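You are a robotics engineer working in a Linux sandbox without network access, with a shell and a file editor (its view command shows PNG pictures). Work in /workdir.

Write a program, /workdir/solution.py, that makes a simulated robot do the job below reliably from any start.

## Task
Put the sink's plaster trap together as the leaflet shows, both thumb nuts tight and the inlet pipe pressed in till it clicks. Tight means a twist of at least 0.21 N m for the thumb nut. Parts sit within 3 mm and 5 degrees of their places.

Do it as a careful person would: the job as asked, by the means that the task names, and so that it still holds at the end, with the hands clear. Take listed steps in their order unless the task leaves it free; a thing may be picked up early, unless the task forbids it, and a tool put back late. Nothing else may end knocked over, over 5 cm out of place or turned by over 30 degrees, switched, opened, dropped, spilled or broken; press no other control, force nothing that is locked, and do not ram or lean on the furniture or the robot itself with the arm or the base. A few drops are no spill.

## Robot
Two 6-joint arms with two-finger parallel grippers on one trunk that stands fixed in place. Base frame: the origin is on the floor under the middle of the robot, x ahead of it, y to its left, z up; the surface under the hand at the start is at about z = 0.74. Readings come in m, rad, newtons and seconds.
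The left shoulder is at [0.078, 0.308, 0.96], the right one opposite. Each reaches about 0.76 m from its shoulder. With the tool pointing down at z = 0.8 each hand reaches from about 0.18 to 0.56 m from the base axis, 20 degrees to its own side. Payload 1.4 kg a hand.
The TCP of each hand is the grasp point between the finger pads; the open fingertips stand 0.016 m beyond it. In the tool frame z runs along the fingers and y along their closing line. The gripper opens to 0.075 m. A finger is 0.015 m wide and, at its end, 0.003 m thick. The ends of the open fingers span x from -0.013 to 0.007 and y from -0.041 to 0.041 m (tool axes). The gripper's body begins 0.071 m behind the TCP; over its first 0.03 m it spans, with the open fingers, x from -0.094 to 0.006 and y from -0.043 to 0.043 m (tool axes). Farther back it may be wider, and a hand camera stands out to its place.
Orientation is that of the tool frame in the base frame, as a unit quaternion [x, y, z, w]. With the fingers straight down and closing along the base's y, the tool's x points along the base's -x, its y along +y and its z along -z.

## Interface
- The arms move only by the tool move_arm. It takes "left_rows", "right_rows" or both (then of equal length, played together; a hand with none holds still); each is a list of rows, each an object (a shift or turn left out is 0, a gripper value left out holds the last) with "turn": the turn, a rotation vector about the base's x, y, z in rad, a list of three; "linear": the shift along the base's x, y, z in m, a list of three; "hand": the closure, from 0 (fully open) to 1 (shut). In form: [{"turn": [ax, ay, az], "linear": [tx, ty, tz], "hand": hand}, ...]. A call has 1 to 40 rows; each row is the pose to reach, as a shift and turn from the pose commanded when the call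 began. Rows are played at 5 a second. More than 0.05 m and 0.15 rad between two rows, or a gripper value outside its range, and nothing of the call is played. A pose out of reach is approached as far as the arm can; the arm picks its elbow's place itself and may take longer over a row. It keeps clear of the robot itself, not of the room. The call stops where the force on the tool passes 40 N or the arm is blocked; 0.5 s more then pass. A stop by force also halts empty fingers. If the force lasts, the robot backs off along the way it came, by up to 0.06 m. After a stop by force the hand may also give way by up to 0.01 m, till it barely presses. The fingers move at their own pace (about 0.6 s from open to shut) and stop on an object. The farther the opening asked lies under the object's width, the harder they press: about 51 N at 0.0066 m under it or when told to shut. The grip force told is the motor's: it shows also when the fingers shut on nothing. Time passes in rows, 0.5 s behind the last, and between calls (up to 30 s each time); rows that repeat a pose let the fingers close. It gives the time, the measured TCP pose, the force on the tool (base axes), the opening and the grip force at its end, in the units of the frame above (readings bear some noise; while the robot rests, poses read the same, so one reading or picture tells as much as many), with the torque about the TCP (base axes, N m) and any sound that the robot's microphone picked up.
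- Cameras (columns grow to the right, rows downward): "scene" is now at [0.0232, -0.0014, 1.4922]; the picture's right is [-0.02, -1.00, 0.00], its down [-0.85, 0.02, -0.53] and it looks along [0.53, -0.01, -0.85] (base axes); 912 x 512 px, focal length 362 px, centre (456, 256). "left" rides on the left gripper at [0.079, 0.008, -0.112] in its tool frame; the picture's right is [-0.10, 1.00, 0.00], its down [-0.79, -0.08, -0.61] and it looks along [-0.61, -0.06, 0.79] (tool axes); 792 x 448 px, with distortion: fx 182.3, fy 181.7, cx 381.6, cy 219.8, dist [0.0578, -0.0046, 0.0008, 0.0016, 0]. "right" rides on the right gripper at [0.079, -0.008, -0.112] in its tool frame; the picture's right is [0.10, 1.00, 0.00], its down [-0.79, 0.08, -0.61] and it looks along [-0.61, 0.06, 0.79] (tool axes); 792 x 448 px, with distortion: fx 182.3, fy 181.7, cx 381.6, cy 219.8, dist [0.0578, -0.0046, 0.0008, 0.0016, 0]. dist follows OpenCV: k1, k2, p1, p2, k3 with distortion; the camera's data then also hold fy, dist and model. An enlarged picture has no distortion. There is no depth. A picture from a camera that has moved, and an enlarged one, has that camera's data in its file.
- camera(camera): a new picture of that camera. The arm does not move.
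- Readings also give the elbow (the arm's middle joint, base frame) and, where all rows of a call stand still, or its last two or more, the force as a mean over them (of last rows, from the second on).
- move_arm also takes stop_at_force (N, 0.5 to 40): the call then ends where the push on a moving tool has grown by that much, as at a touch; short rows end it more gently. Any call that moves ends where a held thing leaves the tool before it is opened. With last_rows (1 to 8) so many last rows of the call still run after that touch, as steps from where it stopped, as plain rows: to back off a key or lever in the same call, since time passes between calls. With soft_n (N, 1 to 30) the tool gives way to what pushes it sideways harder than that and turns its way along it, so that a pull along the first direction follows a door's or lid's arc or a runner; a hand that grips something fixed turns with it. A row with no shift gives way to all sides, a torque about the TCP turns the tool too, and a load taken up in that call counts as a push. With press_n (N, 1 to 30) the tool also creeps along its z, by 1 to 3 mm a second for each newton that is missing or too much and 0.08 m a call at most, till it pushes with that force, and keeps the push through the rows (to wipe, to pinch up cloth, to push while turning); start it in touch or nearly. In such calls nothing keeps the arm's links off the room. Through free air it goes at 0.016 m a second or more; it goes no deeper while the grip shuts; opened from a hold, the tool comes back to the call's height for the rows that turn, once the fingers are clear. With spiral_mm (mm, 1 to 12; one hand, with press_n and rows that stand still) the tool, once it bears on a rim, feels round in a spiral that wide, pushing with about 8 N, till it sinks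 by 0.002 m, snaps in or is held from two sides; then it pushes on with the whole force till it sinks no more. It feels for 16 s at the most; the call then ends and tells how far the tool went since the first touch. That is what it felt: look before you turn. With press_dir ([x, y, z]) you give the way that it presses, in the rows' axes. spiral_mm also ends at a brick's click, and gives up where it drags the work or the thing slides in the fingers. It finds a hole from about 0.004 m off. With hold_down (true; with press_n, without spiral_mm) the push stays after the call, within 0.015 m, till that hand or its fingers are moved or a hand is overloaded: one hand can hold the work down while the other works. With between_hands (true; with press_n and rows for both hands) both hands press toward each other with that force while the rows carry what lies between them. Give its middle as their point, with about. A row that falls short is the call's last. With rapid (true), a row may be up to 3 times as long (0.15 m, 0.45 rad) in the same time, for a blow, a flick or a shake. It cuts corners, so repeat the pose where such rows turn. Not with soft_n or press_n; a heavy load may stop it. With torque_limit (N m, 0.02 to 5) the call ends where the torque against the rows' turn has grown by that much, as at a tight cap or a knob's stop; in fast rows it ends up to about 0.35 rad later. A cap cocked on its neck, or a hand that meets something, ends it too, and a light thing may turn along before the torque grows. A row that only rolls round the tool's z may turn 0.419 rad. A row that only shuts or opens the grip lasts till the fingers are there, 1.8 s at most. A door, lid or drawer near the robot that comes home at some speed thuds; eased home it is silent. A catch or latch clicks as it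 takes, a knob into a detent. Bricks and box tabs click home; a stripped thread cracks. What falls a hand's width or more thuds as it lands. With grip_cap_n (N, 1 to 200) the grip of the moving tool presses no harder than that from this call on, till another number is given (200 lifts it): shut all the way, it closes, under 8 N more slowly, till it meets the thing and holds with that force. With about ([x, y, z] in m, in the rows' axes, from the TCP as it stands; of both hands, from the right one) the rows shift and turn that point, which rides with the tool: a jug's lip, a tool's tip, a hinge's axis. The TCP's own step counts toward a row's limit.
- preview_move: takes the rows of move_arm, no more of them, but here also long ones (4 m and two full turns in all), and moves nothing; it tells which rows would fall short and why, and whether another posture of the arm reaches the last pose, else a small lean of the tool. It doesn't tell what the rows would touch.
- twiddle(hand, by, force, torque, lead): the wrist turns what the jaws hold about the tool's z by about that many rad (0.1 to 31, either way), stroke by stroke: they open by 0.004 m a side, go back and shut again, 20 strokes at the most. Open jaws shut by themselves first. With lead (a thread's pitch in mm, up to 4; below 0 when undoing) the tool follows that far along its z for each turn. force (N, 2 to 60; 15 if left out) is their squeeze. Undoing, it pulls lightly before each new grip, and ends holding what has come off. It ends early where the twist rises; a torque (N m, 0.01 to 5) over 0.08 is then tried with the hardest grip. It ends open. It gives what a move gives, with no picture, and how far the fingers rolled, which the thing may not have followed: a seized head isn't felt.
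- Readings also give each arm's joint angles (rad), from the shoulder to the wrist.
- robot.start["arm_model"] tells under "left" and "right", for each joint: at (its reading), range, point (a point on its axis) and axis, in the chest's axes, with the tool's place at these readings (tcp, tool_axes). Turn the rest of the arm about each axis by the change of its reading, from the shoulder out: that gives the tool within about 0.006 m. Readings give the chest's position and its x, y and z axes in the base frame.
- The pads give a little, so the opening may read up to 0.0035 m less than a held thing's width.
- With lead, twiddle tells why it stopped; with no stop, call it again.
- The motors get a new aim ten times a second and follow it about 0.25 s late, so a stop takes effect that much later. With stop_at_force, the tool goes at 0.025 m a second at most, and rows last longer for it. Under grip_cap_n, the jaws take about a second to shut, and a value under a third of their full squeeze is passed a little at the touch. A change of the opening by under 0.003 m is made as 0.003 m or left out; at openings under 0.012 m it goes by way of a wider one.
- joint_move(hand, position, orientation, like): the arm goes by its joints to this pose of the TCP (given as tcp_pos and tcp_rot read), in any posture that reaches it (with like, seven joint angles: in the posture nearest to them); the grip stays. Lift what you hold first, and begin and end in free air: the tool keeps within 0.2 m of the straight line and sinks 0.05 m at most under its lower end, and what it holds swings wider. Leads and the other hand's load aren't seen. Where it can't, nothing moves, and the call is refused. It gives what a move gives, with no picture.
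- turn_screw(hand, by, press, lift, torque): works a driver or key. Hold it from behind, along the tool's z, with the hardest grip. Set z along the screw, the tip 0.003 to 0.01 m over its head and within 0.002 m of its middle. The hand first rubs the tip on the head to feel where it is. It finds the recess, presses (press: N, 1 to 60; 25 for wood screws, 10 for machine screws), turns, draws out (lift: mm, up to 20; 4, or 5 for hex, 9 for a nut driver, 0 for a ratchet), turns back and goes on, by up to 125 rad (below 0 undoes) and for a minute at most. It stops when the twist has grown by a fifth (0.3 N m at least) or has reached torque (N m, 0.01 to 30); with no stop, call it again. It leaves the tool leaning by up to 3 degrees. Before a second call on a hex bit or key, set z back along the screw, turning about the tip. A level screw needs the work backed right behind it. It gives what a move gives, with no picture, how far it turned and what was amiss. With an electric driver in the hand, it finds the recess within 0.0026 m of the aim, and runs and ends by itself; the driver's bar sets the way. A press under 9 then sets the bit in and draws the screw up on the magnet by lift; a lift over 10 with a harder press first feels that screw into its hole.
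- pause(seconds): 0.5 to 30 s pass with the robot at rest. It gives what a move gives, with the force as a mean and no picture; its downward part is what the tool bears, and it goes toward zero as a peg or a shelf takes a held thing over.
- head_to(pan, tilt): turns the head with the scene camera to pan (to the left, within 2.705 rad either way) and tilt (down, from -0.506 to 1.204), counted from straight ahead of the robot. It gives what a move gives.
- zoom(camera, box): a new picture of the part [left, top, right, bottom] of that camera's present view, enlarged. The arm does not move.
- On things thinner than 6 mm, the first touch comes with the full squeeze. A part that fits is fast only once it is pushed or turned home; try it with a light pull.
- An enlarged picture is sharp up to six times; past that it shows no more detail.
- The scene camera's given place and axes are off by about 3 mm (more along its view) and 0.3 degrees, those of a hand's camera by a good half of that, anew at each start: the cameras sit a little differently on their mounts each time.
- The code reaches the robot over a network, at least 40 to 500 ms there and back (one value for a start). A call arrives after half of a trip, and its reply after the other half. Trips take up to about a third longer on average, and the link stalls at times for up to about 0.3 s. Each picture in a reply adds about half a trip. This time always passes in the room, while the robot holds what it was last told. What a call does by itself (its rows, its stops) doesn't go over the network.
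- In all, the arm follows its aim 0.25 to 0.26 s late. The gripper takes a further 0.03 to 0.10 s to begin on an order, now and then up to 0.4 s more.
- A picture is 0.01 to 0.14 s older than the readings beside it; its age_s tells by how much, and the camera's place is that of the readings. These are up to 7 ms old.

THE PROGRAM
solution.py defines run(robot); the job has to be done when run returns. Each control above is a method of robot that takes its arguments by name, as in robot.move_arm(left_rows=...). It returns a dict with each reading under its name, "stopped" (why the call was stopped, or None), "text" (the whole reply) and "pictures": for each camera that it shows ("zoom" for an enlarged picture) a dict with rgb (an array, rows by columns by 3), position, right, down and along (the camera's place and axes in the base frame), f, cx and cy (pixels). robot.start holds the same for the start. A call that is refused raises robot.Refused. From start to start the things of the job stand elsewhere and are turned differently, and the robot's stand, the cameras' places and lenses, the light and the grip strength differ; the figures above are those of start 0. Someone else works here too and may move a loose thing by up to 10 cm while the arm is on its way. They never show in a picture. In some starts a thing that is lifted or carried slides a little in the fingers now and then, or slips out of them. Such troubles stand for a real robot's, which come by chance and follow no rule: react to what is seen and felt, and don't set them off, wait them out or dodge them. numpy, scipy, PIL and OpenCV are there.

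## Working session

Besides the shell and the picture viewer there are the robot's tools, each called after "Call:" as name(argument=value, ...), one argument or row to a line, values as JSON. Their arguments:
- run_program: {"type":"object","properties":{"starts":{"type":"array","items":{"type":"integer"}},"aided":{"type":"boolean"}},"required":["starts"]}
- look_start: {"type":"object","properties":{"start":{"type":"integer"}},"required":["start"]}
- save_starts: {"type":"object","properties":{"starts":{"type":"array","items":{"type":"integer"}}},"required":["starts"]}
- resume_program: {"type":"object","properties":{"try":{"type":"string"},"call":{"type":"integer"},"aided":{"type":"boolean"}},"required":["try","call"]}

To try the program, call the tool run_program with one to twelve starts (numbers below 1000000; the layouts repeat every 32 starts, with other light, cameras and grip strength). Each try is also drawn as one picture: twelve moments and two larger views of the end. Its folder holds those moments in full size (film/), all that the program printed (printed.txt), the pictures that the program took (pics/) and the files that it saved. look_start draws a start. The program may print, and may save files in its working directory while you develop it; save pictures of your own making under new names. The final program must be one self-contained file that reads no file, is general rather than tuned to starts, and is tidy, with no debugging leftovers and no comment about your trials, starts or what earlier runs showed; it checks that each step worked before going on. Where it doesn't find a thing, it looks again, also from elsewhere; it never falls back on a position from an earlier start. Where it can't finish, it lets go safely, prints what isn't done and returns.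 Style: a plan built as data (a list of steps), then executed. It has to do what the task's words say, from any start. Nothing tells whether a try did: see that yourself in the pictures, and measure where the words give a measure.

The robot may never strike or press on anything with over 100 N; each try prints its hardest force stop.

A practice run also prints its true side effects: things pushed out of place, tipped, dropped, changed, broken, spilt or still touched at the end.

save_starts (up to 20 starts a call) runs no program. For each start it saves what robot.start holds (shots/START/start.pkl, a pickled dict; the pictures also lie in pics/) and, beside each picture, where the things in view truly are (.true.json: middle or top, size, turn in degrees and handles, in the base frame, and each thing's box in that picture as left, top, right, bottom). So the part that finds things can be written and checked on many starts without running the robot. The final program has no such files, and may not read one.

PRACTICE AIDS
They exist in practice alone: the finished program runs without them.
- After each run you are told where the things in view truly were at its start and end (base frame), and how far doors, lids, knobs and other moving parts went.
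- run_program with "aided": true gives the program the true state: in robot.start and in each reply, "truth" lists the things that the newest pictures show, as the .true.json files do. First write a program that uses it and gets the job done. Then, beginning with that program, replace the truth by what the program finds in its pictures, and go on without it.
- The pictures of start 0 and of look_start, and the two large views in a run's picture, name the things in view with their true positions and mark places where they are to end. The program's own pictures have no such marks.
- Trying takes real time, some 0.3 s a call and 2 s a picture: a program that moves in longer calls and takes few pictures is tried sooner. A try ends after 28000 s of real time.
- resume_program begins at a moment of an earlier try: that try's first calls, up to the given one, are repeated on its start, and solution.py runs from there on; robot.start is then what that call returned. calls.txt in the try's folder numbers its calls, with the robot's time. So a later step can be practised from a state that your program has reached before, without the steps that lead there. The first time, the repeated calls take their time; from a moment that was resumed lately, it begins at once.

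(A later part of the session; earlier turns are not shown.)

```bash
cd /workdir; cat src/f_world.py src/e_arm.py
```

```text
# ---------------------------------------------------------------- the room

WORK_AREA = ((0.17, -0.45), (0.85, 0.4))
MIDDLE = on_table(0.45, 0)
SEEN, FOUND = 0.25, 0.33


def turned(rest, step, upto=360):
    return [spin(Z, angle * DEG) @ rest for angle in np.arange(0, upto, step)]


def lying(shape, tilt):
    """The pose of a shape that lies over the table's origin, with its z tilted that far towards x."""
    T = spin(Y, tilt)
    T = shifted(T, -apply(T, shape.middle) * (1, 1, 0))
    return shifted(T, -Z * apply(T, shape.cloud(MM * 2))[:, 2].min())


def loose(shift, turn):
    """Deviations of a thing on the table that may be off by so many mm and degrees."""
    return spread((shift, shift, 0.2), (0.1, 0.1, turn))


def gripped(shift, turn):
    """Deviations of a thing between the pads, which leave it free only in their plane."""
    return spread((shift, 0.5, shift), (1, turn, 1))


class World:
    """The robot, and all that its cameras have told about itself and the things before it.

    Places are those that the scene camera sees, once it has been levelled on the table.
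    """

    def __init__(self, robot):
        self.robot, self.belief = robot, Belief()
        self.belief.forget("scene camera", spread((0, 0, 6), (0.35, 0.35, 0)))
        self.arms = {side: Arm(self, side) for side in SIDES}
        self.lenses = {name: {**picture, "rgb": None, "size": np.array(picture["rgb"].shape[1::-1])}
                       for name, picture in robot.start["pictures"].items()}
        self.mounts = {name: View(name, picture).reported for name, picture in robot.start["pictures"].items()}
        for side, arm in self.arms.items():
            self.mounts[side] = inv(arm.reported) @ self.mounts[side]
        self.parts, self.sounds = [], []
        self.table, self.clutter = None, np.zeros((0, 3))

        upright = np.eye(4)
        self.tank = self.add("tank", tank_shape(), turned(upright, 5))
        self.lid = self.add("lid", lid_shape(), turned(upright, 5))
        self.weirs = [self.add(colour + " weir", weir_shape(colour), turned(pose(Z * RACK_FLOOR * MM), 6, 180))
                      for colour in SLOTS]
        self.basket = self.add("basket", basket_shape(), [upright] + turned(lying(basket_shape(), 87 * DEG), 12))
        self.nuts = [self.add(name, nut_shape(), [upright]) for name in ("first nut", "second nut")]
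        self.pipe = self.add("pipe", pipe_shape(), [upright, lying(pipe_shape(), np.pi)]
                             + turned(lying(pipe_shape(), 83 * DEG), 12))
        self.loose_parts = list(self.parts)
        self.rack = self.add("rack", rack_shape(), [])
        self.leaflet = self.add("leaflet", leaflet_shape(), [])

    def add(self, name, shape, rests):
        self.parts.append(Part(self.belief, name, shape, np.array(rests)))
        return self.parts[-1]

    def known(self, but=()):
        return [part for part in self.parts if part.known() and part not in but]

    def call(self, name, **arguments):
        reply = getattr(self.robot, name)(**arguments)
        self.sounds += re.findall("[a-z]+", str(reply.get("heard") or ""))
        if "t" in reply:
            for arm in self.arms.values():
                arm.read(reply)
        return reply

    # ---- pictures

    def camera_pose(self, camera, reported):
        error = twist(self.belief[camera + " camera"])
        if camera in self.arms:
            arm = self.arms[camera]
            return arm.pose() @ inv(arm.reported) @ reported @ error
        return MIDDLE @ error @ inv(MIDDLE) @ reported

    def turn_head(self, pan, tilt):
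        self.call("head_to", pan=pan, tilt=tilt)
        self.mounts["scene"] = self.wide_view().reported

    def wide_view(self):
        return View("scene", self.call("camera", camera="scene")["pictures"]["scene"])

    def picture(self, camera, points, margin=0.012):
        """An enlarged picture of the points and a margin round them."""
        lens, mount = self.lenses[camera], self.mounts[camera]
        T = self.camera_pose(camera, self.arms[camera].reported @ mount if camera in self.arms else mount)
        p = apply(inv(T), points)
        rays = np.clip(p[:, :2] / np.maximum(p[:, 2:], 0.03), -2, 2)
        rays *= 1 + lens.get("dist", [0])[0] * (rays ** 2).sum(1, keepdims=True)
        pixels = np.clip(rays * lens["f"] + (lens["cx"], lens["cy"]), 0, lens["size"])
        extent = np.ptp(pixels, axis=0) + 2 * margin * lens["f"] / max(p[:, 2].mean(), 0.05)
        half = lens["size"] / 2 * np.clip((extent / lens["size"]).max(), 1 / 6, 0.8)
        middle = np.clip((pixels.min(0) + pixels.max(0)) / 2, half, lens["size"] - half)
        box = np.r_[middle - half, middle + half].round(1).tolist()
        return View(camera, self.call("zoom", camera=camera, box=box)["pictures"]["zoom"])

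    def hider(self, view, but=()):
        """A test of which points, given in the camera's frame, lie behind known things or the arms."""
        solids = [(part.shape, part.pose()) for part in self.known(but)]
        for side, arm in self.arms.items():
            *frames, tool = arm.links(arm.joints())
            solids.append((hand_shape(round(arm.opening / MM), side != view.camera), tool))
            solids += [] if side == view.camera else zip(LINK_SHAPES, frames)
        camera = self.camera_pose(view.camera, view.reported)
        solids = [(shape, inv(T) @ camera) for shape, T in solids]
        return lambda points: np.any([shape.hides(apply(T, points), T[:3, 3]) for shape, T in solids], 0)

    def prediction(self, view, part):
        """The part's pose before the camera as a function of the belief, and the blocks it depends on."""
        names = [view.camera + " camera"] + part.blocks()
        names += self.arms[view.camera].blocks() if view.camera in self.arms else []
        return lambda: inv(self.camera_pose(view.camera, view.reported)) @ part.pose(), list(dict.fromkeys(names))

    def fit(self, view, part):
        predict, names = self.prediction(view, part)
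        covariance = 1.5 * self.belief.uncertainty(predict, names) + np.diag(spread(0.3, 0.15) ** 2)
        return fit_edges(view, part.shape, predict(), covariance, self.hider(view, [part]))

    def measure(self, view, part):
        """Learn from the part's edges in a picture, allowing that it has moved a little.
        True if it shows, False if it does not, None if its place is hidden."""
        fit = self.fit(view, part)
        if fit is None or fit.shown < 0.2:
            return None
        root, kept = part.root(), self.belief.covariance
        for width in (1, 2.5) if part is not self.rack else ():
            if fit.support > (0.5 if width == 1 else FOUND):
                break
            self.belief.covariance = kept.copy()
            self.belief.doubt(root.name, width * (gripped(4, 6) if root.parent else loose(5, 4)))
            wider = self.fit(view, part)
            if wider and wider.shown > 0.2 and wider.support > max(SEEN, fit.support) + 0.06 * width:
                fit, kept = wider, self.belief.covariance
        self.belief.covariance = kept
        if fit.support > SEEN:
            self.belief.learn(*self.prediction(view, part), fit)
        return bool(fit.support > SEEN)

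    def look(self, camera, parts, points=None, margin=0.012):
        """Measure parts in one picture of them, or of the given points; returns those that show."""
        if points is None:
            points = np.vstack([apply(part.pose(), part.shape.cloud(0.02)) for part in parts])
        view = self.picture(camera, points, margin)
        return [part for part in parts if self.measure(view, part)]

    # ---- finding things

    def overview(self):
        (near, right), (far, left) = WORK_AREA
        return self.picture("scene", np.array(list(product((near, far), (right, left), (TABLE,)))))

    def explained(self, view, part, T):
        """Whether known things stand where the part would be at T, or would hide it."""
        marks = apply(inv(self.camera_pose(view.camera, view.reported)) @ T, np.vstack(list(part.shape.marks.values())))
        foot = apply(T, part.shape.middle) * (1, 1, 0) + Z * (TABLE + MM)
        others = [(other.shape, inv(other.pose())) for other in self.known([self.rack])]
        return self.hider(view)(marks).mean() > 0.85 or any(
            shape.hides(apply(back, [foot]), apply(back, foot + Z))[0] for shape, back in others)

    def face(self, part):
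        """What shows of a part: of the closed tank, that is the lid."""
        return self.lid if self.lid.parent is part else part

    def adopt(self, view, part, T, fit):
        """Take a part to be where a fit has shown it."""
        part.put(T, loose(30, 20))
        self.belief.learn(*self.prediction(view, self.face(part)), fit)

    def find(self, search, part):
        """Try the likeliest poses in close pictures and keep the best, if any bears out."""
        part.lose()
        face, best = self.face(part), None
        offset = np.eye(4) if face is part else face.relative()
        candidates = [(score, T) for score, T in search.candidates(face.shape, part.rests @ offset, 40)
                      if not self.explained(search.view, face, T)][:8]
        for score, T in candidates:
            if best and (score < 0.7 * candidates[0][0] or (best[2].support > 0.48 and part.shape.symmetry > 1)):
                break
            part.put(T @ inv(offset), loose(search.cell / MM, 4))
            view = self.picture(search.view.camera, apply(T, face.shape.cloud(0.02)), 0.02)
            fit = self.fit(view, face)
            if fit and fit.shown > 0.25 and fit.support > (best[2].support if best else FOUND):
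                best = view, part.pose(), fit
        part.lose()
        if best:
            self.adopt(best[0], part, *best[1:])

    def search(self, view, region=WORK_AREA, cell=3 * MM):
        return Search(view, self.camera_pose(view.camera, view.reported), region, cell)

    def find_fixtures(self, wide_view):
        """The rack is where the weirs stand in it, and the leaflet stands behind the tank."""
        weirs = [weir for weir in self.weirs if weir.known()]
        T = on_table(*np.mean([weir.middle() for weir in weirs], 0)[:2], yaw_of(weirs[0].pose()))
        self.rack.put(T, loose(3, 1))
        view = self.picture("scene", apply(T, self.rack.shape.cloud(0.02)), 0.05)
        fit = self.fit(view, self.rack)
        if fit and fit.support > SEEN:
            self.adopt(view, self.rack, T, fit)
        behind = apply(self.tank.pose(), Y * 0.16)[:2]
        self.leaflet.rests = np.array([spin(Z, yaw_of(self.tank.pose()) + turn * DEG) @ spin(X, -LEAFLET_LEAN)
                                       for turn in range(-27, 28, 3)])
        self.find(self.search(wide_view, (behind - 0.135, behind + 0.135), 6 * MM), self.leaflet)

    def locate(self, view, parts):
        """Check loose parts in a picture, and search it for those that are not where they were."""
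        missing = [part for part in parts if not part.known() or self.measure(view, self.face(part)) is False]
        for part in missing:
            part.lose()
        search = missing and self.search(view)
        for part in missing:
            self.find(search, part)

    def find_table(self, view):
        """The table top: a rectangle square to the rack, grown from round the parts till it meets an edge."""
        frame = on_table(0, 0, yaw_of(self.rack.pose()))
        feet = apply(inv(frame), np.vstack([apply(part.pose(), part.shape.cloud(0.02)) for part in self.known()]))
        feet = feet[feet[:, 2] < 0.02, :2]
        bounds = np.array([feet.min(0), feet.max(0)])
        image, C = view.balanced(), inv(self.camera_pose(view.camera, view.reported)) @ frame
        grown = bounds.copy()
        for end, axis in product((0, 1), repeat=2):
            out = bounds[end, axis] + np.arange(-0.014, 0.15, 0.002) * (2 * end - 1)
            points = np.zeros((len(out), 120, 3))
            points[..., axis], points[..., 1 - axis] = out[:, None], np.linspace(*bounds[:, 1 - axis], 120)
            pixels = view.pixels(C, points).astype(np.float32)
            colours = cv2.remap(image, pixels, None, cv2.INTER_LINEAR, borderMode=cv2.BORDER_REPLICATE)
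            step = np.percentile(np.abs(colours[3:] - colours[:-3]).max(2), 40, axis=1)
            unseen = view.shows(pixels[3:]).mean(1) < 0.5
            grown[end, axis] = out[np.append((step > 0.03) | unseen, True).argmax()]
        self.table = frame, grown

    def on_top(self, points, margin=0.0):
        frame, (low, high) = self.table
        p = apply(inv(frame), points)[..., :2]
        return ((p > low + margin) & (p < high - margin)).all(-1)

    def find_clutter(self, view):
        """Spots of the table on which the picture shows something that is not a known part."""
        grid = np.stack(np.meshgrid(*(np.arange(low, high, 4 * MM) for low, high in zip(*WORK_AREA)),
                                    TABLE, indexing="ij"), -1)[:, :, 0]
        image = view.balanced()
        odd = (np.ptp(image, axis=2) > 0.2) | (image.max(2) < 0.35) | (view.slopes()[0] > 0.8)
        C = inv(self.camera_pose(view.camera, view.reported))
        odd = cv2.remap(cv2.blur(odd.astype(np.float32), (4, 4)), view.pixels(C, grid).astype(np.float32),
                        None, cv2.INTER_LINEAR) > 0.5
        odd &= self.on_top(grid, 0.012)
        near = ndimage.binary_dilation(odd, iterations=3)
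        known = np.zeros_like(odd)
        known[near] = self.hider(view)(apply(C, grid[near]))
        self.clutter = grid[ndimage.binary_opening(odd & ~ndimage.binary_dilation(known, iterations=3), np.ones((2, 2)))]

    def take_stock(self):
        """With the arms out of the way, bring the places of all loose things up to date."""
        view = self.overview()
        self.locate(view, [part for part in self.loose_parts if part.parent is None])
        self.find_clutter(view)
# ---------------------------------------------------------------- arms

FULL_OPENING = 0.075
STIFFNESS = np.array([80.0, 80.0, 80.0, 10.0, 10.0, 10.0])
FRICTION = np.array([0.18, 0.75, 0.55, 0.3, 0.28, 0.33]) * DEG
SHAKE = np.array([0.5, 1.5, -1.2, 0.8, 0.6, 0.7]) * DEG
PLAY = np.full(6, 0.2 * DEG)
STRETCHED = 55 * DEG
PARK = np.array([-0.9, -0.2, 1.75, 1.42, np.pi / 2, 0.0])


def tucked(q):
    """The parking posture, turned to where the arm points at q."""
    return np.r_[q[0], PARK[1:]]


class Arm:
    """One arm. Joint angles are true ones: the readings plus the offsets that the cameras found."""

    def __init__(self, world, side):
        self.world, self.side, self.belief = world, side, world.belief
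        self.belief.forget(side + " base", spread((13, 11, 4), (0.02, 0.02, 0.3)))
        self.belief.forget(side + " joints", np.array([0.8, 1, 1.3, 2.8, 2.5, 2.5]) * DEG)
        self.belief.forget(side + " play", PLAY)
        self.belief.forget(side + " camera", spread((1.7, 1.7, 3), 0.25))
        self.read_joints = np.zeros(6)
        self.read(world.robot.start)
        self.lead = np.stack([np.zeros(6), FRICTION], 1)
        self.lead_covariance = np.tile(np.diag([0.1, 0.04]) * DEG ** 2, (6, 1, 1))
        self.resume()
        self.held = None

    def read(self, reply):
        self.reported = pose(reply[self.side + "_tcp_pos"],
                             Rotation.from_quat(reply[self.side + "_tcp_rot"]).as_rotvec())
        self.opening = reply[self.side + "_grip_width"]
        joints = inverse(self.side, self.reported)[0]
        moved = np.linalg.norm(joints - self.read_joints)
        if moved > 0.006:
            self.belief.forget(self.side + " play", PLAY, 0.9 * np.exp(-moved / 0.5))
        self.read_joints = joints

    def offsets(self):
        return self.belief[self.side + " joints"] + self.belief[self.side + " play"]

    def joints(self):
        return self.read_joints + self.offsets()

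    def base(self):
        return twist(self.belief[self.side + " base"])

    def links(self, q):
        return self.base() @ links(self.side, q)

    def pose(self):
        return self.links(self.joints())[3]

    def target(self):
        """The tool's pose that was last aimed at."""
        return self.links(self.aim + self.offsets())[3]

    def roll(self):
        """The last joint's angle in degrees, clockwise as seen from behind the tool."""
        return self.joints()[5] / DEG * (1 if self.side == "right" else -1)

    def blocks(self):
        return [f"{self.side} {block}" for block in ("base", "joints", "play")]

    def reach(self, T):
        """Joint angles for tool poses, the reach to spare and the room left to the joints' ends."""
        q, spare = inverse(self.side, inv(self.base()) @ T)
        read = q - self.offsets()
        return q, spare, np.minimum(read - JOINT_MIN, JOINT_MAX - read).min(-1)

    def solve(self, T):
        q, spare, room = self.reach(T)
        if spare < 1 * MM or room < 0.01:
            raise Trouble(f"the {self.side} arm does not reach the place")
        return q

    def resume(self):
        """Go on from where the arm is, after the robot has changed its own command."""
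        self.commanded, self.aim = self.reported, self.read_joints
        self.heading, self.trim = np.zeros(6), np.zeros(3)
        self.lead[:, 0] = 0
        self.lead_covariance[:, 0, 0] += (0.5 * DEG) ** 2

    def play(self, poses, opening=None, **options):
        """Send poses, as the robot reads them, in as many rows and calls as they need."""
        rows = [self.commanded]
        for T in poses:
            last = rows[-1]
            count = int(max(np.divide(gap(last, T), (0.045, 0.14)))) + 1
            rows += [between(last, T, (k + 1) / count) for k in range(count)]
        hand = {} if opening is None else {"hand": float(np.clip(1 - opening / FULL_OPENING, 0, 1))}
        for first in range(1, len(rows), 40):
            batch, start = rows[first:first + 40], self.commanded
            turns = Rotation.from_matrix(np.array(batch)[:, :3, :3] @ start[:3, :3].T).as_rotvec()
            reply = self.world.call("move_arm", **options, **{self.side + "_rows": [
                {"linear": (T - start)[:3, 3].tolist(), "turn": turn.tolist(), **hand}
                for T, turn in zip(batch, turns)]})
            self.commanded = batch[-1]
            if "out of reach" in reply["text"]:
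                reply["stopped"] = reply["stopped"] or "out of reach"
            if reply["stopped"]:
                self.resume()
                break
        return reply

    def grip(self, opening, **options):
        return self.play([self.commanded], opening, **options)

    def command(self, aim, heading):
        q = aim + self.lead[:, 0] + self.lead[:, 1] * heading
        return shifted(forward(self.side, np.clip(q, JOINT_MIN + 0.015, JOINT_MAX - 0.015)), self.trim)

    def error(self):
        return (self.target() - self.pose())[:3, 3]

    def take_up(self):
        """Make up, from now on, for the height by which the tool has missed its aim."""
        self.trim += Z * np.clip(self.error()[2], -0.01, 0.01)

    def behind(self):
        return inverse(self.side, self.commanded)[0] - self.read_joints

    def learn_lead(self, joints):
        """Correct the sag and the friction of some joints from how far they stayed behind."""
        behind = self.behind()
        for j in np.flatnonzero(joints):
            h = np.array([1, self.heading[j]])
            P = self.lead_covariance[j] + np.diag([0.08, 0.04]) ** 2 * DEG ** 2
            gain = P @ h / (h @ P @ h + (0.2 * DEG) ** 2)
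            self.lead[j] += gain * np.clip(behind[j] - h @ self.lead[j], -DEG, DEG)
            self.lead_covariance[j] = P - np.outer(gain, h @ P)
        self.lead[:, 0] = np.clip(self.lead[:, 0], -2.5 * DEG, 2.5 * DEG)
        self.lead[:, 1] = np.clip(self.lead[:, 1], 0.4 * FRICTION, 2 * FRICTION)

    def follow(self, path, free=True, strains=0.0, **options):
        """Pass through joint angles, one a row, leading each joint by what friction holds it back."""
        poses, before, path = [], self.read_joints, np.array(path) - self.offsets()
        for aim, strained in zip(path, path + strains):
            self.heading = np.clip(self.heading + (aim - self.aim) / (0.15 * DEG), -1, 1)
            self.aim = aim
            poses.append(self.command(strained, self.heading))
        reply = self.play(poses, **options)
        if free:
            if reply["stopped"] or np.linalg.norm(self.error()) > 0.03:
                raise Trouble(f"the {self.side} arm was held up on its way")
            if self.aim[2] > STRETCHED:
                self.learn_lead((np.abs(self.heading) == 1) & (np.abs(self.aim - before) > DEG))
        return reply

    def go(self, waypoints, **options):
        """Move through joint angles, easing into each of them."""
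        path, self.trim = [self.aim + self.offsets()], np.zeros(3)
        for q in waypoints:
            start = path[-1]
            travel = np.divide(gap(forward(self.side, start), forward(self.side, q)), (0.04, 0.13))
            path += [start + (q - start) * share for share in eased(max(*travel, np.abs(q - start).max() / 0.13))]
        return self.follow(path[1:], **options)

    def slide(self, T, pace=0.015, **options):
        """Move the tool in a straight line to T, by at most pace a row."""
        start = self.target()
        shares = eased(max(np.divide(gap(start, T), (pace, 5 * pace))))
        return self.follow([self.solve(between(start, T, share)) for share in shares], **options)

    def strain(self, q, point):
        """How far the joints give for each newton with which the tool bears down on a point."""
        T, moved = self.links(q)[3], self.links(q + 1e-6 * np.eye(6))[3]
        return (point[2] - apply(moved @ inv(T), point)[:, 2]) / 1e-6 / STIFFNESS

    def bear(self, poses, forces, point):
        """Pass through poses while bearing straight down on a point with the given forces."""
        path = [self.solve(T) for T in poses]
        strains = np.array([self.strain(q, point) for q in path]) * np.reshape(forces, (-1, 1))
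        return self.follow(path, False, strains)

    def shake(self, poses, strength):
        """Pass through poses with the joints shaken to and fro, so that friction cannot hold them off."""
        rows = []
        for k, T in enumerate(poses):
            self.aim = self.solve(T) - self.offsets()
            rows.append(self.command(self.aim + SHAKE * strength * (-1) ** k, 0))
        self.heading = np.zeros(6)
        return self.play(rows + [self.command(self.aim, 0)])

    def roll_torque(self, reply):
        """The torque against a clockwise roll: the mean of its reading and of what the last joint's lag tells."""
        lag = abs(self.behind()[5] - self.lead[5, 0]) - FRICTION[5]
        return (reply[self.side + "_torque"][2] + STIFFNESS[5] * lag) / 2


def eased(steps):
    """Shares of a move that begins and ends slowly, and is no faster than one of so many even steps."""
    share = np.linspace(0, 1, int(1.5 * steps) + 3)[1:]
    return share ** 2 * (3 - 2 * share)
```

```bash
cd /workdir; cat dev/hooks.py dev/lg.py; cat solution.py | tail -5; for s in 0 2 3 4 5 6 7 8 9 10 11 13; do echo "== $s"; grep -h -E "Trying|Stopping|Done|Error" runs/032_start$s/printed.txt | sort | uniq -c | sort -rn | head -8; done
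```

```text
"""Development logging and overlays, patched onto trap.py."""
import sys,time,pickle,os,numpy as np,cv2,trap
from trap import *
from PIL import Image
np.set_printoptions(precision=1,suppress=True,linewidth=170)
KEEP={'dir':None,'depth':0}
def short(T): return '(%.1f %.1f %.1f y%.1f t%.1f)'%(*(T[:3,3]*1000),yaw_of(T)/DEG,tilt_of(T)/DEG)
def say(*a): print('  '*KEEP['depth']+' '.join(map(str,a)))
def overlay(view,items,path):
    im=np.clip(view.rgb,0,255).astype(np.uint8).copy()
    for pixels,col in items:
        for u in pixels:
            if abs(u).max()<3000: cv2.circle(im,(int(u[0]*16),int(u[1]*16)),14,col,-1,cv2.LINE_AA,4)
    Image.fromarray(im).save(path,quality=88)
def show(h,tank):
    if h is None: return 'NONE'
    t=h.part.pose()@h.grasp.take;g=(h.goal if h.step is None else tank.pose()@h.goal);gt=g@h.grasp.hold
    return '%s %s take%s q%s spare %.0f -> %s %s q%s spare %.0f'%(h.arm.side,h.part.name+(' skew %d'%h.grasp.skew if h.grasp.skew else ''),short(t@spin(Y,np.pi)),h.arm.reach(t)[0]/DEG//1,h.arm.reach(t)[1]*1000,'seat' if h.step else 'spot',short(g),h.arm.reach(gt)[0]/DEG//1,h.arm.reach(gt)[1]*1000)
def wrap(cls,name,before=None,after=None):
    if not hasattr(cls,name): return
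    f=getattr(cls,name)
    def g(self,*a,**k):
        if before: say(before(self,*a,**k));KEEP['depth']+=1
        try: r=f(self,*a,**k)
        except Trouble as e:
            if not getattr(e,'told',0): say('TROUBLE',name,e);e.told=1
            raise
        finally: KEEP['depth']-=bool(before)
        if after:
            m=after(self,r,*a,**k)
            if m: say(m)
        return r
    setattr(cls,name,g)
def armstate(a,r,what):
    n=getattr(a.world.robot,'n',0);s='%s #%d %s at %s err %s'%(what,n,a.side[0],a.pose()[:3,3]*1000,(a.pose()-a.target())[:3,3]*1000)
    if r: s+=' F %s w %.1f'%(np.array(r[a.side+'_wrist_force']),a.opening*1000)+(' STOP '+r['stopped'] if r['stopped'] else '')
    if r and r.get('heard'): s+=' sound '+str(r['heard'])
    w=a.world
    if a.held and a.held is not w.tank and w.tank.local is not None and a.held.local is not None:
        T=inv(w.tank.pose())@a.held.pose()
        if np.abs(T[:2,3]).max()<.1: s+=' in tank '+short(T)
    return s
def install(save=None):
    KEEP['dir']=save
    fit0=World.fit;pic0=World.picture
    def picture(self,*a,**k):
        v=pic0(self,*a,**k);v.n=getattr(self.robot,'n',0);v.items=[];return v
    def fit(self,view,part):
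        pred=self.prediction(view,part)[0]();f=fit0(self,view,part)
        if f is None: say('. #%d %s %s: none'%(getattr(view,'n',0),view.camera,part.name));return f
        if KEEP['dir'] and hasattr(view,'n'):
            solids=[c.cell_contents for c in self.hider(view,[part]).__closure__][0]
            names={id(p.shape):p.name for p in self.parts}
            pickle.dump(dict(n=view.n,part=part.name,camera=view.camera,pred=pred,C=f.C,support=f.support,cov=1.5*self.belief.uncertainty(*self.prediction(view,part))+np.diag(spread(.3,.15)**2),cam=self.camera_pose(view.camera,view.reported),solids=[(names.get(id(sh)) or (sh.boxes,sh.tubes),T) for sh,T in solids]),open(KEEP['dir']+'/fits.pkl','ab'))
        m=part.shape.middle;d=(apply(f.C,m)-apply(pred,m))@self.camera_pose(view.camera,view.reported)[:3,:3].T
        say('. #%d %s %s: sup %.2f shown %.2f d %s r %.1f'%(getattr(view,'n',0),view.camera,part.name,f.support,f.shown,d*1000,part.shape.turn_between(pred,f.C)/DEG))
        if KEEP['dir'] and hasattr(view,'items'):
            view.items=[i for i in view.items if i[2] is not part]+[(edge_model(view,part.shape,f.C,self.hider(view,[part]))[0],(255,0,255) if f.support>SEEN else (255,0,0),part)]
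            overlay(view,[i[:2] for i in view.items],'%s/o%04d.jpg'%(KEEP['dir'],view.n))
        return f
    World.fit=fit;World.picture=picture
    for name in('go','slide','shake','grip','bear'): wrap(Arm,name,after=lambda s,r,*a,name=name,**k:armstate(s,r,name))
    if not hasattr(trap,'Fitter'): return
    for name in('take','lift','seat','set_down','drag','release','survey','enter','lower','stroke','screw','press','withdraw','hunt','seated'): wrap(Fitter,name,before=lambda s,*a,name=name,**k:name.upper())
    wrap(Fitter,'make',before=lambda s,h:'HOP '+show(h,s.tank))
    wrap(Arm,'roll_torque',after=lambda s,r,reply:'> %.0f:%.2f'%(s.roll(),r))
    wrap(Fitter,'seated',after=lambda s,r,step:step.part.parent is s.tank and 'off %s %s %s'%(step.part.name,np.array(step.off())/(MM,MM,DEG),r))
    wrap(Fitter,'survey',after=lambda s,r,a:'offsets %s base %s'%(a.offsets()/DEG,a.belief[a.side+' base']/spread(1,1)))
    wrap(World,'take_stock',before=lambda s,*a:'STOCK',after=lambda s,r,*a:'known '+' '.join(p.name+short(p.pose()) for p in s.known())+' clutter %d'%len(s.clutter))
def checkpoint(f,extra=None):
    r=f.world.robot;f.world.robot=None;pickle.dump((f,extra),open('ck_%d.pkl'%r.n,'wb'));f.world.robot=r;say('CHECKPOINT',r.n)
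def restore(run,n,robot):
    f,extra=pickle.load(open('/workdir/runs/%s/ck_%d.pkl'%(run,n),'rb'));f.world.robot=robot;robot.n=n;f.planner=Planner(f.world)
    if not hasattr(f,'unsurveyed'): f.unsurveyed,f.origin=[],None
    class Stub: start=pickle.load(open('/workdir/shots/0/start.pkl','rb'))
    for p,q in zip(f.world.parts,World(Stub).parts): p.shape,p.rests=q.shape,(q.rests if len(q.rests) else p.rests)
    return f,extra
def fits(run,folder=None):
    """The dumped fits of a run, each with its view() and hidden()."""
    import rec
    class Stub: start=pickle.load(open('/workdir/shots/0/start.pkl','rb'))
    shapes={p.name:p.shape for p in World(Stub).parts};L=rec.load('/workdir/runs/'+run)
    first=len(open('/workdir/runs/'+run+'/calls.txt').readlines())-(len(L)-1);out=[];f=open((folder or '/workdir/runs/'+run+'/ov')+'/fits.pkl','rb')
    while True:
        try: d=pickle.load(f)
        except EOFError: return out
        def solid(x):
            if isinstance(x,str): return shapes[x]
            s=Shape();s.boxes,s.tubes=x;return s
        d['shape']=shapes[d['part']]
        d['view']=lambda d=d:View(d['camera'],list(rec.filled(L[d['n']-first][2])['pictures'].values())[0])
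        d['hidden']=lambda points,d=d:np.any([solid(x).hides(apply(T,points),T[:3,3]) for x,T in d['solids']],0)
        out.append(d)
def truth(w,*names):
    r=w.call('camera',camera='scene');T=r.get('truth') or [];T=T if isinstance(T,list) else T.get('things',[])
    tank=[t for t in T if t['name']=='trap tank']
    if not tank: return say('truth: no tank')
    B=on_table(*tank[0]['centre'][:2],tank[0]['yaw']*DEG)@pose((-.0135,0,0))
    say('TRUTH tank',tank[0]['centre'],tank[0]['yaw'],tank[0]['tilt'],'|',' '.join('%s %s y%s t%s'%(t['name'],apply(inv(B),t['centre'])*1000,t['yaw'],t['tilt']) for t in T if any(n in t['name'] for n in names) and np.abs(apply(inv(B),t['centre'])[:2]).max()<.1))
def harness(robot,resume=None,skip=(),checks=True,upto=9):
    """Runs the real job with logging; resume=(run,n) goes on from a checkpoint."""
    import rec,traceback
    out=sys.stdout;sys.stdout=open('log.txt','w',buffering=1);os.mkdir('ov');install('ov');robot=rec.Recorder(robot)
    stock=World.take_stock;box={}
    def take_stock(w):
        if checks and not box.pop('fresh',0): checkpoint(box['f'],box['steps'])
        stock(w)
    World.take_stock=take_stock
    try:
        if resume:
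            f,steps=restore(*resume,robot);box['fresh']=1;new=assembly(f.world)
            if isinstance(steps,list):
                steps=[s for s in new if s.name in [x.name for x in steps]]
            else: steps=[s for s in new if s.part.parent is not f.tank]
        else: f=Fitter(robot);steps=assembly(f.world);f.begin()
        steps[:]=[s for s in steps if s.part.name not in skip];box.update(f=f,steps=steps)
        while steps and steps[0].number<=upto: s=f.complete_one(steps);steps.remove(s);print('DONE',s.name,'#%d'%robot.n,time.strftime('%H:%M:%S'),'cpu %.0f'%time.process_time())
        if not steps: print('FINAL',[f.seated(s) for s in assembly(f.world) if s.part.name not in skip])
    except Exception: traceback.print_exc(limit=-3,file=sys.stdout)
"""lg.py run [from-call [to-call]] [-v]: the log, without the routine lines"""
import sys,re,glob
args=[a for a in sys.argv[1:] if a[0]!='-'];verbose='-v' in sys.argv;brief='-b' in sys.argv
for path in sorted(glob.glob('/workdir/runs/'+args[0]+'*/log.txt')):
    print('==',path.split('/')[-2]);n=0;lo=int(args[1]) if len(args)>1 else 0;hi=int(args[2]) if len(args)>2 else 1e9;sect=''
    for l in open(path):
        l=l.rstrip();m=re.search(r'#(\d+)|CHECKPOINT (\d+)',l);s=l.strip()
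        if m: n=int(m.group(1) or m.group(2))
        if not lo<=n<=hi: continue
        if re.fullmatch('[A-Z_]+',s): sect=s
        if not verbose:
            if s.startswith(('known','offsets')) or re.fullmatch('[A-Z_]+',s): continue
            if s.startswith('. #'):
                m=re.search(r'sup (\S+) shown (\S+) d \[(.*)\] r (\S+)',s)
                if not m or brief or (float(m.group(1))>.35 and max(abs(float(x)) for x in m.group(3).split())<5): continue
            elif s.startswith(('go','slide','grip','shake','bear')) and 'STOP' not in s and 'ound' not in s and (brief or sect not in('SEAT','ENTER','SCREW','PRESS','TIGHTEN','START_THREAD')): continue
            if s.startswith('HOP'): s=re.sub(r' q\[[^\]]*\]','',s)
            if s.startswith('> '): print(s[2:],end=' ');continue
            if s.startswith('CHECK'): print('ck',n,end='  ');continue
        print(re.sub(r' +',' ',s if not verbose else l).replace('[ ','[')[:200 if not s.startswith('known') else 600])
import os;os.environ['OMP_NUM_THREADS']='1'
import sys; sys.path.insert(0,'/workdir/dev')
from trap import *
import rec,hooks,time,traceback
def run(robot): hooks.harness(robot)
== 0
== 2
== 3
== 4
== 5
== 6
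== 7
== 8
== 9
== 10
== 11
== 13
```

```bash
cd /workdir; for s in 0 2 3 4 5 6 7 8 9 10 11 13; do echo "== $s"; grep -h -E "Trying|Stopping|DONE|Error|Trouble" runs/032_start$s/log.txt | cut -c1-110 | uniq -c | head -16; done
```

```text
== 0
      1 DONE slide the green weir into its slots #133 21:36:02 cpu 49
      1 DONE slide the blue weir into its slots #162 21:37:55 cpu 56
      1 DONE slide the yellow weir into its slots #220 21:40:56 cpu 70
      1 Trying again: the basket is not where it was.
      1 DONE stand the basket in its ring #264 21:42:49 cpu 82
      8 Trying again: the lid is nowhere to be seen.
      1     while steps and steps[0].number<=upto: s=f.complete_one(steps);steps.remove(s);print('DONE',s.name,'#%d'%r
      1     raise Trouble("too many tries")
      1 trap.Trouble: too many tries
== 2
      1 DONE slide the yellow weir into its slots #79 21:32:12 cpu 32
      1 DONE slide the blue weir into its slots #106 21:34:25 cpu 37
      1 Trying again: the green weir is not in the fingers.
      7 Trying again: there is no way to bring the green weir to its place.
      1     while steps and steps[0].number<=upto: s=f.complete_one(steps);steps.remove(s);print('DONE',s.name,'#%d'%r
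      1     raise Trouble("too many tries")
      1 trap.Trouble: too many tries
== 3
      1 DONE slide the green weir into its slots #84 21:33:12 cpu 29
      1 DONE slide the blue weir into its slots #110 21:35:07 cpu 32
      1 DONE slide the yellow weir into its slots #145 21:37:20 cpu 35
      1 DONE stand the basket in its ring #166 21:38:36 cpu 37
      8 Trying again: the lid is not where it was.
      1     while steps and steps[0].number<=upto: s=f.complete_one(steps);steps.remove(s);print('DONE',s.name,'#%d'%r
      1     raise Trouble("too many tries")
      1 trap.Trouble: too many tries
== 4
      1 DONE slide the green weir into its slots #97 21:33:51 cpu 41
      1 DONE slide the blue weir into its slots #126 21:36:03 cpu 48
      1 DONE slide the yellow weir into its slots #155 21:38:08 cpu 55
      1 DONE stand the basket in its ring #184 21:39:49 cpu 62
      8 Trying again: the lid is nowhere to be seen.
      1     while steps and steps[0].number<=upto: s=f.complete_one(steps);steps.remove(s);print('DONE',s.name,'#%d'%r
      1     raise Trouble("too many tries")
      1 trap.Trouble: too many tries
== 5
      1 Trying again: the basket is not in the fingers.
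      1 Trying again: the green weir does not go in.
      1 Trying again: the left arm does not reach the place.
      1 DONE slide the green weir into its slots #101 21:35:15 cpu 33
      1 DONE slide the blue weir into its slots #122 21:36:49 cpu 35
      1 DONE slide the yellow weir into its slots #143 21:38:12 cpu 37
      8 Trying again: there is no way to bring the basket to its place.
      1     while steps and steps[0].number<=upto: s=f.complete_one(steps);steps.remove(s);print('DONE',s.name,'#%d'%r
      1     raise Trouble("too many tries")
      1 trap.Trouble: too many tries
== 6
      1 DONE slide the yellow weir into its slots #78 21:31:30 cpu 31
      1 DONE slide the blue weir into its slots #99 21:33:09 cpu 36
      1 DONE slide the green weir into its slots #121 21:35:08 cpu 40
      1 DONE stand the basket in its ring #142 21:36:50 cpu 42
      8 Trying again: the tank is not where it was.
      1     while steps and steps[0].number<=upto: s=f.complete_one(steps);steps.remove(s);print('DONE',s.name,'#%d'%r
      1     raise Trouble("too many tries")
      1 trap.Trouble: too many tries
== 7
      1 Trying again: the basket is not where it was.
      1 DONE slide the green weir into its slots #102 21:34:57 cpu 40
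      1 DONE slide the blue weir into its slots #131 21:37:06 cpu 47
      1 DONE slide the yellow weir into its slots #160 21:38:53 cpu 52
      1 DONE stand the basket in its ring #189 21:40:41 cpu 58
      8 Trying again: the lid is nowhere to be seen.
      1     while steps and steps[0].number<=upto: s=f.complete_one(steps);steps.remove(s);print('DONE',s.name,'#%d'%r
      1     raise Trouble("too many tries")
      1 trap.Trouble: too many tries
== 8
      1 DONE slide the green weir into its slots #79 21:32:14 cpu 28
      1 DONE slide the blue weir into its slots #100 21:33:46 cpu 30
      1 DONE slide the yellow weir into its slots #121 21:35:28 cpu 31
      1 DONE stand the basket in its ring #142 21:37:15 cpu 33
      8 Trying again: the lid is not where it was.
      1     while steps and steps[0].number<=upto: s=f.complete_one(steps);steps.remove(s);print('DONE',s.name,'#%d'%r
      1     raise Trouble("too many tries")
      1 trap.Trouble: too many tries
== 9
      1 DONE slide the green weir into its slots #80 21:30:48 cpu 26
      1 DONE slide the blue weir into its slots #101 21:32:00 cpu 28
      1 DONE slide the yellow weir into its slots #122 21:33:32 cpu 30
      1 DONE stand the basket in its ring #143 21:35:07 cpu 32
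      8 Trying again: the lid is not where it was.
      1     while steps and steps[0].number<=upto: s=f.complete_one(steps);steps.remove(s);print('DONE',s.name,'#%d'%r
      1     raise Trouble("too many tries")
      1 trap.Trouble: too many tries
== 10
      1 Trying again: the lid is not in the fingers.
      1 DONE slide the green weir into its slots #128 21:34:46 cpu 45
      1 DONE slide the blue weir into its slots #186 21:38:50 cpu 55
      1 DONE slide the yellow weir into its slots #215 21:40:35 cpu 61
      1 DONE stand the basket in its ring #244 21:42:11 cpu 66
      8 Trying again: the lid is nowhere to be seen.
      1     while steps and steps[0].number<=upto: s=f.complete_one(steps);steps.remove(s);print('DONE',s.name,'#%d'%r
      1     raise Trouble("too many tries")
      1 trap.Trouble: too many tries
== 11
      1 Trying again: the fingers do not get round the yellow weir.
      1 DONE slide the yellow weir into its slots #88 21:34:25 cpu 29
      1 Trying again: the left arm does not reach the place.
      1 Trying again: the fingers do not get round the blue weir.
      1 Trying again: the fingers miss the blue weir.
      1 Trying again: the blue weir is not where it was.
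      1 Trying again: the fingers miss the blue weir.
      3 Trying again: there is no way to bring the blue weir to its place.
      1     while steps and steps[0].number<=upto: s=f.complete_one(steps);steps.remove(s);print('DONE',s.name,'#%d'%r
      1     raise Trouble("too many tries")
      1 trap.Trouble: too many tries
== 13
      1 DONE slide the green weir into its slots #94 21:32:21 cpu 40
      1 DONE slide the blue weir into its slots #144 21:36:04 cpu 52
      1 DONE slide the yellow weir into its slots #194 21:39:23 cpu 66
      1 DONE stand the basket in its ring #223 21:40:59 cpu 72
      8 Trying again: the lid is nowhere to be seen.
      1     while steps and steps[0].number<=upto: s=f.complete_one(steps);steps.remove(s);print('DONE',s.name,'#%d'%r
      1     raise Trouble("too many tries")
      1 trap.Trouble: too many tries
```

```bash
cd /workdir; python3 dev/lg.py 032_start3 0 185 -b | cut -c1-190; ls runs/032_start3; ls runs/032_start3/film
```

```text
== 032_start3
ck 25  HOP left lid take(439.9 -52.5 764.3 y-85.6 t15.0) spare 34 -> spot (410.0 245.0 740.0 y-90.0 t0.0) spare 160
ck 50  HOP right tank take(554.1 -48.2 824.0 y3.0 t39.9) spare 72 -> spot (430.0 -30.0 740.0 y-102.0 t0.0) spare 40
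ck 63  HOP left green weir take(549.3 181.7 799.8 y-0.4 t20.0) spare 68 -> seat (421.9 -80.8 744.0 y-102.5 t0.0) spare 46
off green weir [0.6 0.2 1.1] True
DONE slide the green weir into its slots #84 21:33:12 cpu 29
ck 84  HOP left blue weir take(547.9 141.7 818.9 y-0.4 t30.0) spare 94 -> seat (438.7 -1.3 744.2 y-102.0 t0.1) spare 118
off blue weir [2.4 1.7 1.2] True
DONE slide the blue weir into its slots #110 21:35:07 cpu 32
ck 110  HOP left yellow weir take(547.5 101.9 808.9 y-0.3 t30.0) spare 82 -> seat (432.1 -41.9 759.1 y-102.5 t0.1) spare 101
off yellow weir [3.1 -4.2 1.9] False
ck 131  HOP right yellow weir take(425.2 -40.1 804.0 y-12.0 t19.1) spare 85 -> seat (432.1 -41.8 744.2 y-102.5 t0.1) spare 90
off yellow weir [0.5 -1.3 0.8] True
DONE slide the yellow weir into its slots #145 21:37:20 cpu 35
ck 145  HOP right basket take(455.4 -283.1 813.8 y13.7 t30.0) spare 148 -> seat (448.7 34.8 744.1 y77.4 t0.2) spare 70
off basket [0.4 0.1 0.7] True
DONE stand the basket in its ring #166 21:38:36 cpu 37
ck 166  HOP left lid take(421.7 250.6 763.5 y-93.6 t29.7) spare 170 -> seat (435.4 -25.5 824.5 y-102.6 t0.2) spare 63
TROUBLE take the lid is not where it was
Trying again: the lid is not where it was.
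ck 172  HOP left lid take(422.4 262.8 764.9 y-93.5 t14.7) spare 171 -> seat (435.5 -25.5 824.5 y-102.6 t0.2) spare 41
TROUBLE take the lid is not where it was
Trying again: the lid is not where it was.
ck 178  HOP left lid take(421.7 251.9 761.9 y-93.9 t44.7) spare 156 -> seat (435.5 -25.5 824.4 y-102.6 t0.2) spare 88
TROUBLE take the lid is not where it was
Trying again: the lid is not where it was.
ck 184  HOP left lid take(421.3 247.1 765.6 y86.4 t29.6) spare 153 -> seat (435.5 -25.5 824.4 y-102.6 t0.2) spare 89
calls.txt
ck_110.pkl
ck_131.pkl
ck_145.pkl
ck_166.pkl
ck_172.pkl
ck_178.pkl
ck_184.pkl
ck_190.pkl
ck_196.pkl
ck_202.pkl
ck_208.pkl
ck_221.pkl
ck_25.pkl
ck_50.pkl
ck_63.pkl
ck_84.pkl
film
film.png
log.txt
ov
pics
printed.txt
rec.pkl
solution.py
00_0s.png
01_20s.png
02_38s.png
03_66s.png
04_93s.png
05_130s.png
06_158s.png
07_202s.png
08_262s.png
09_332s.png
10_400s.png
11_471s.png
```

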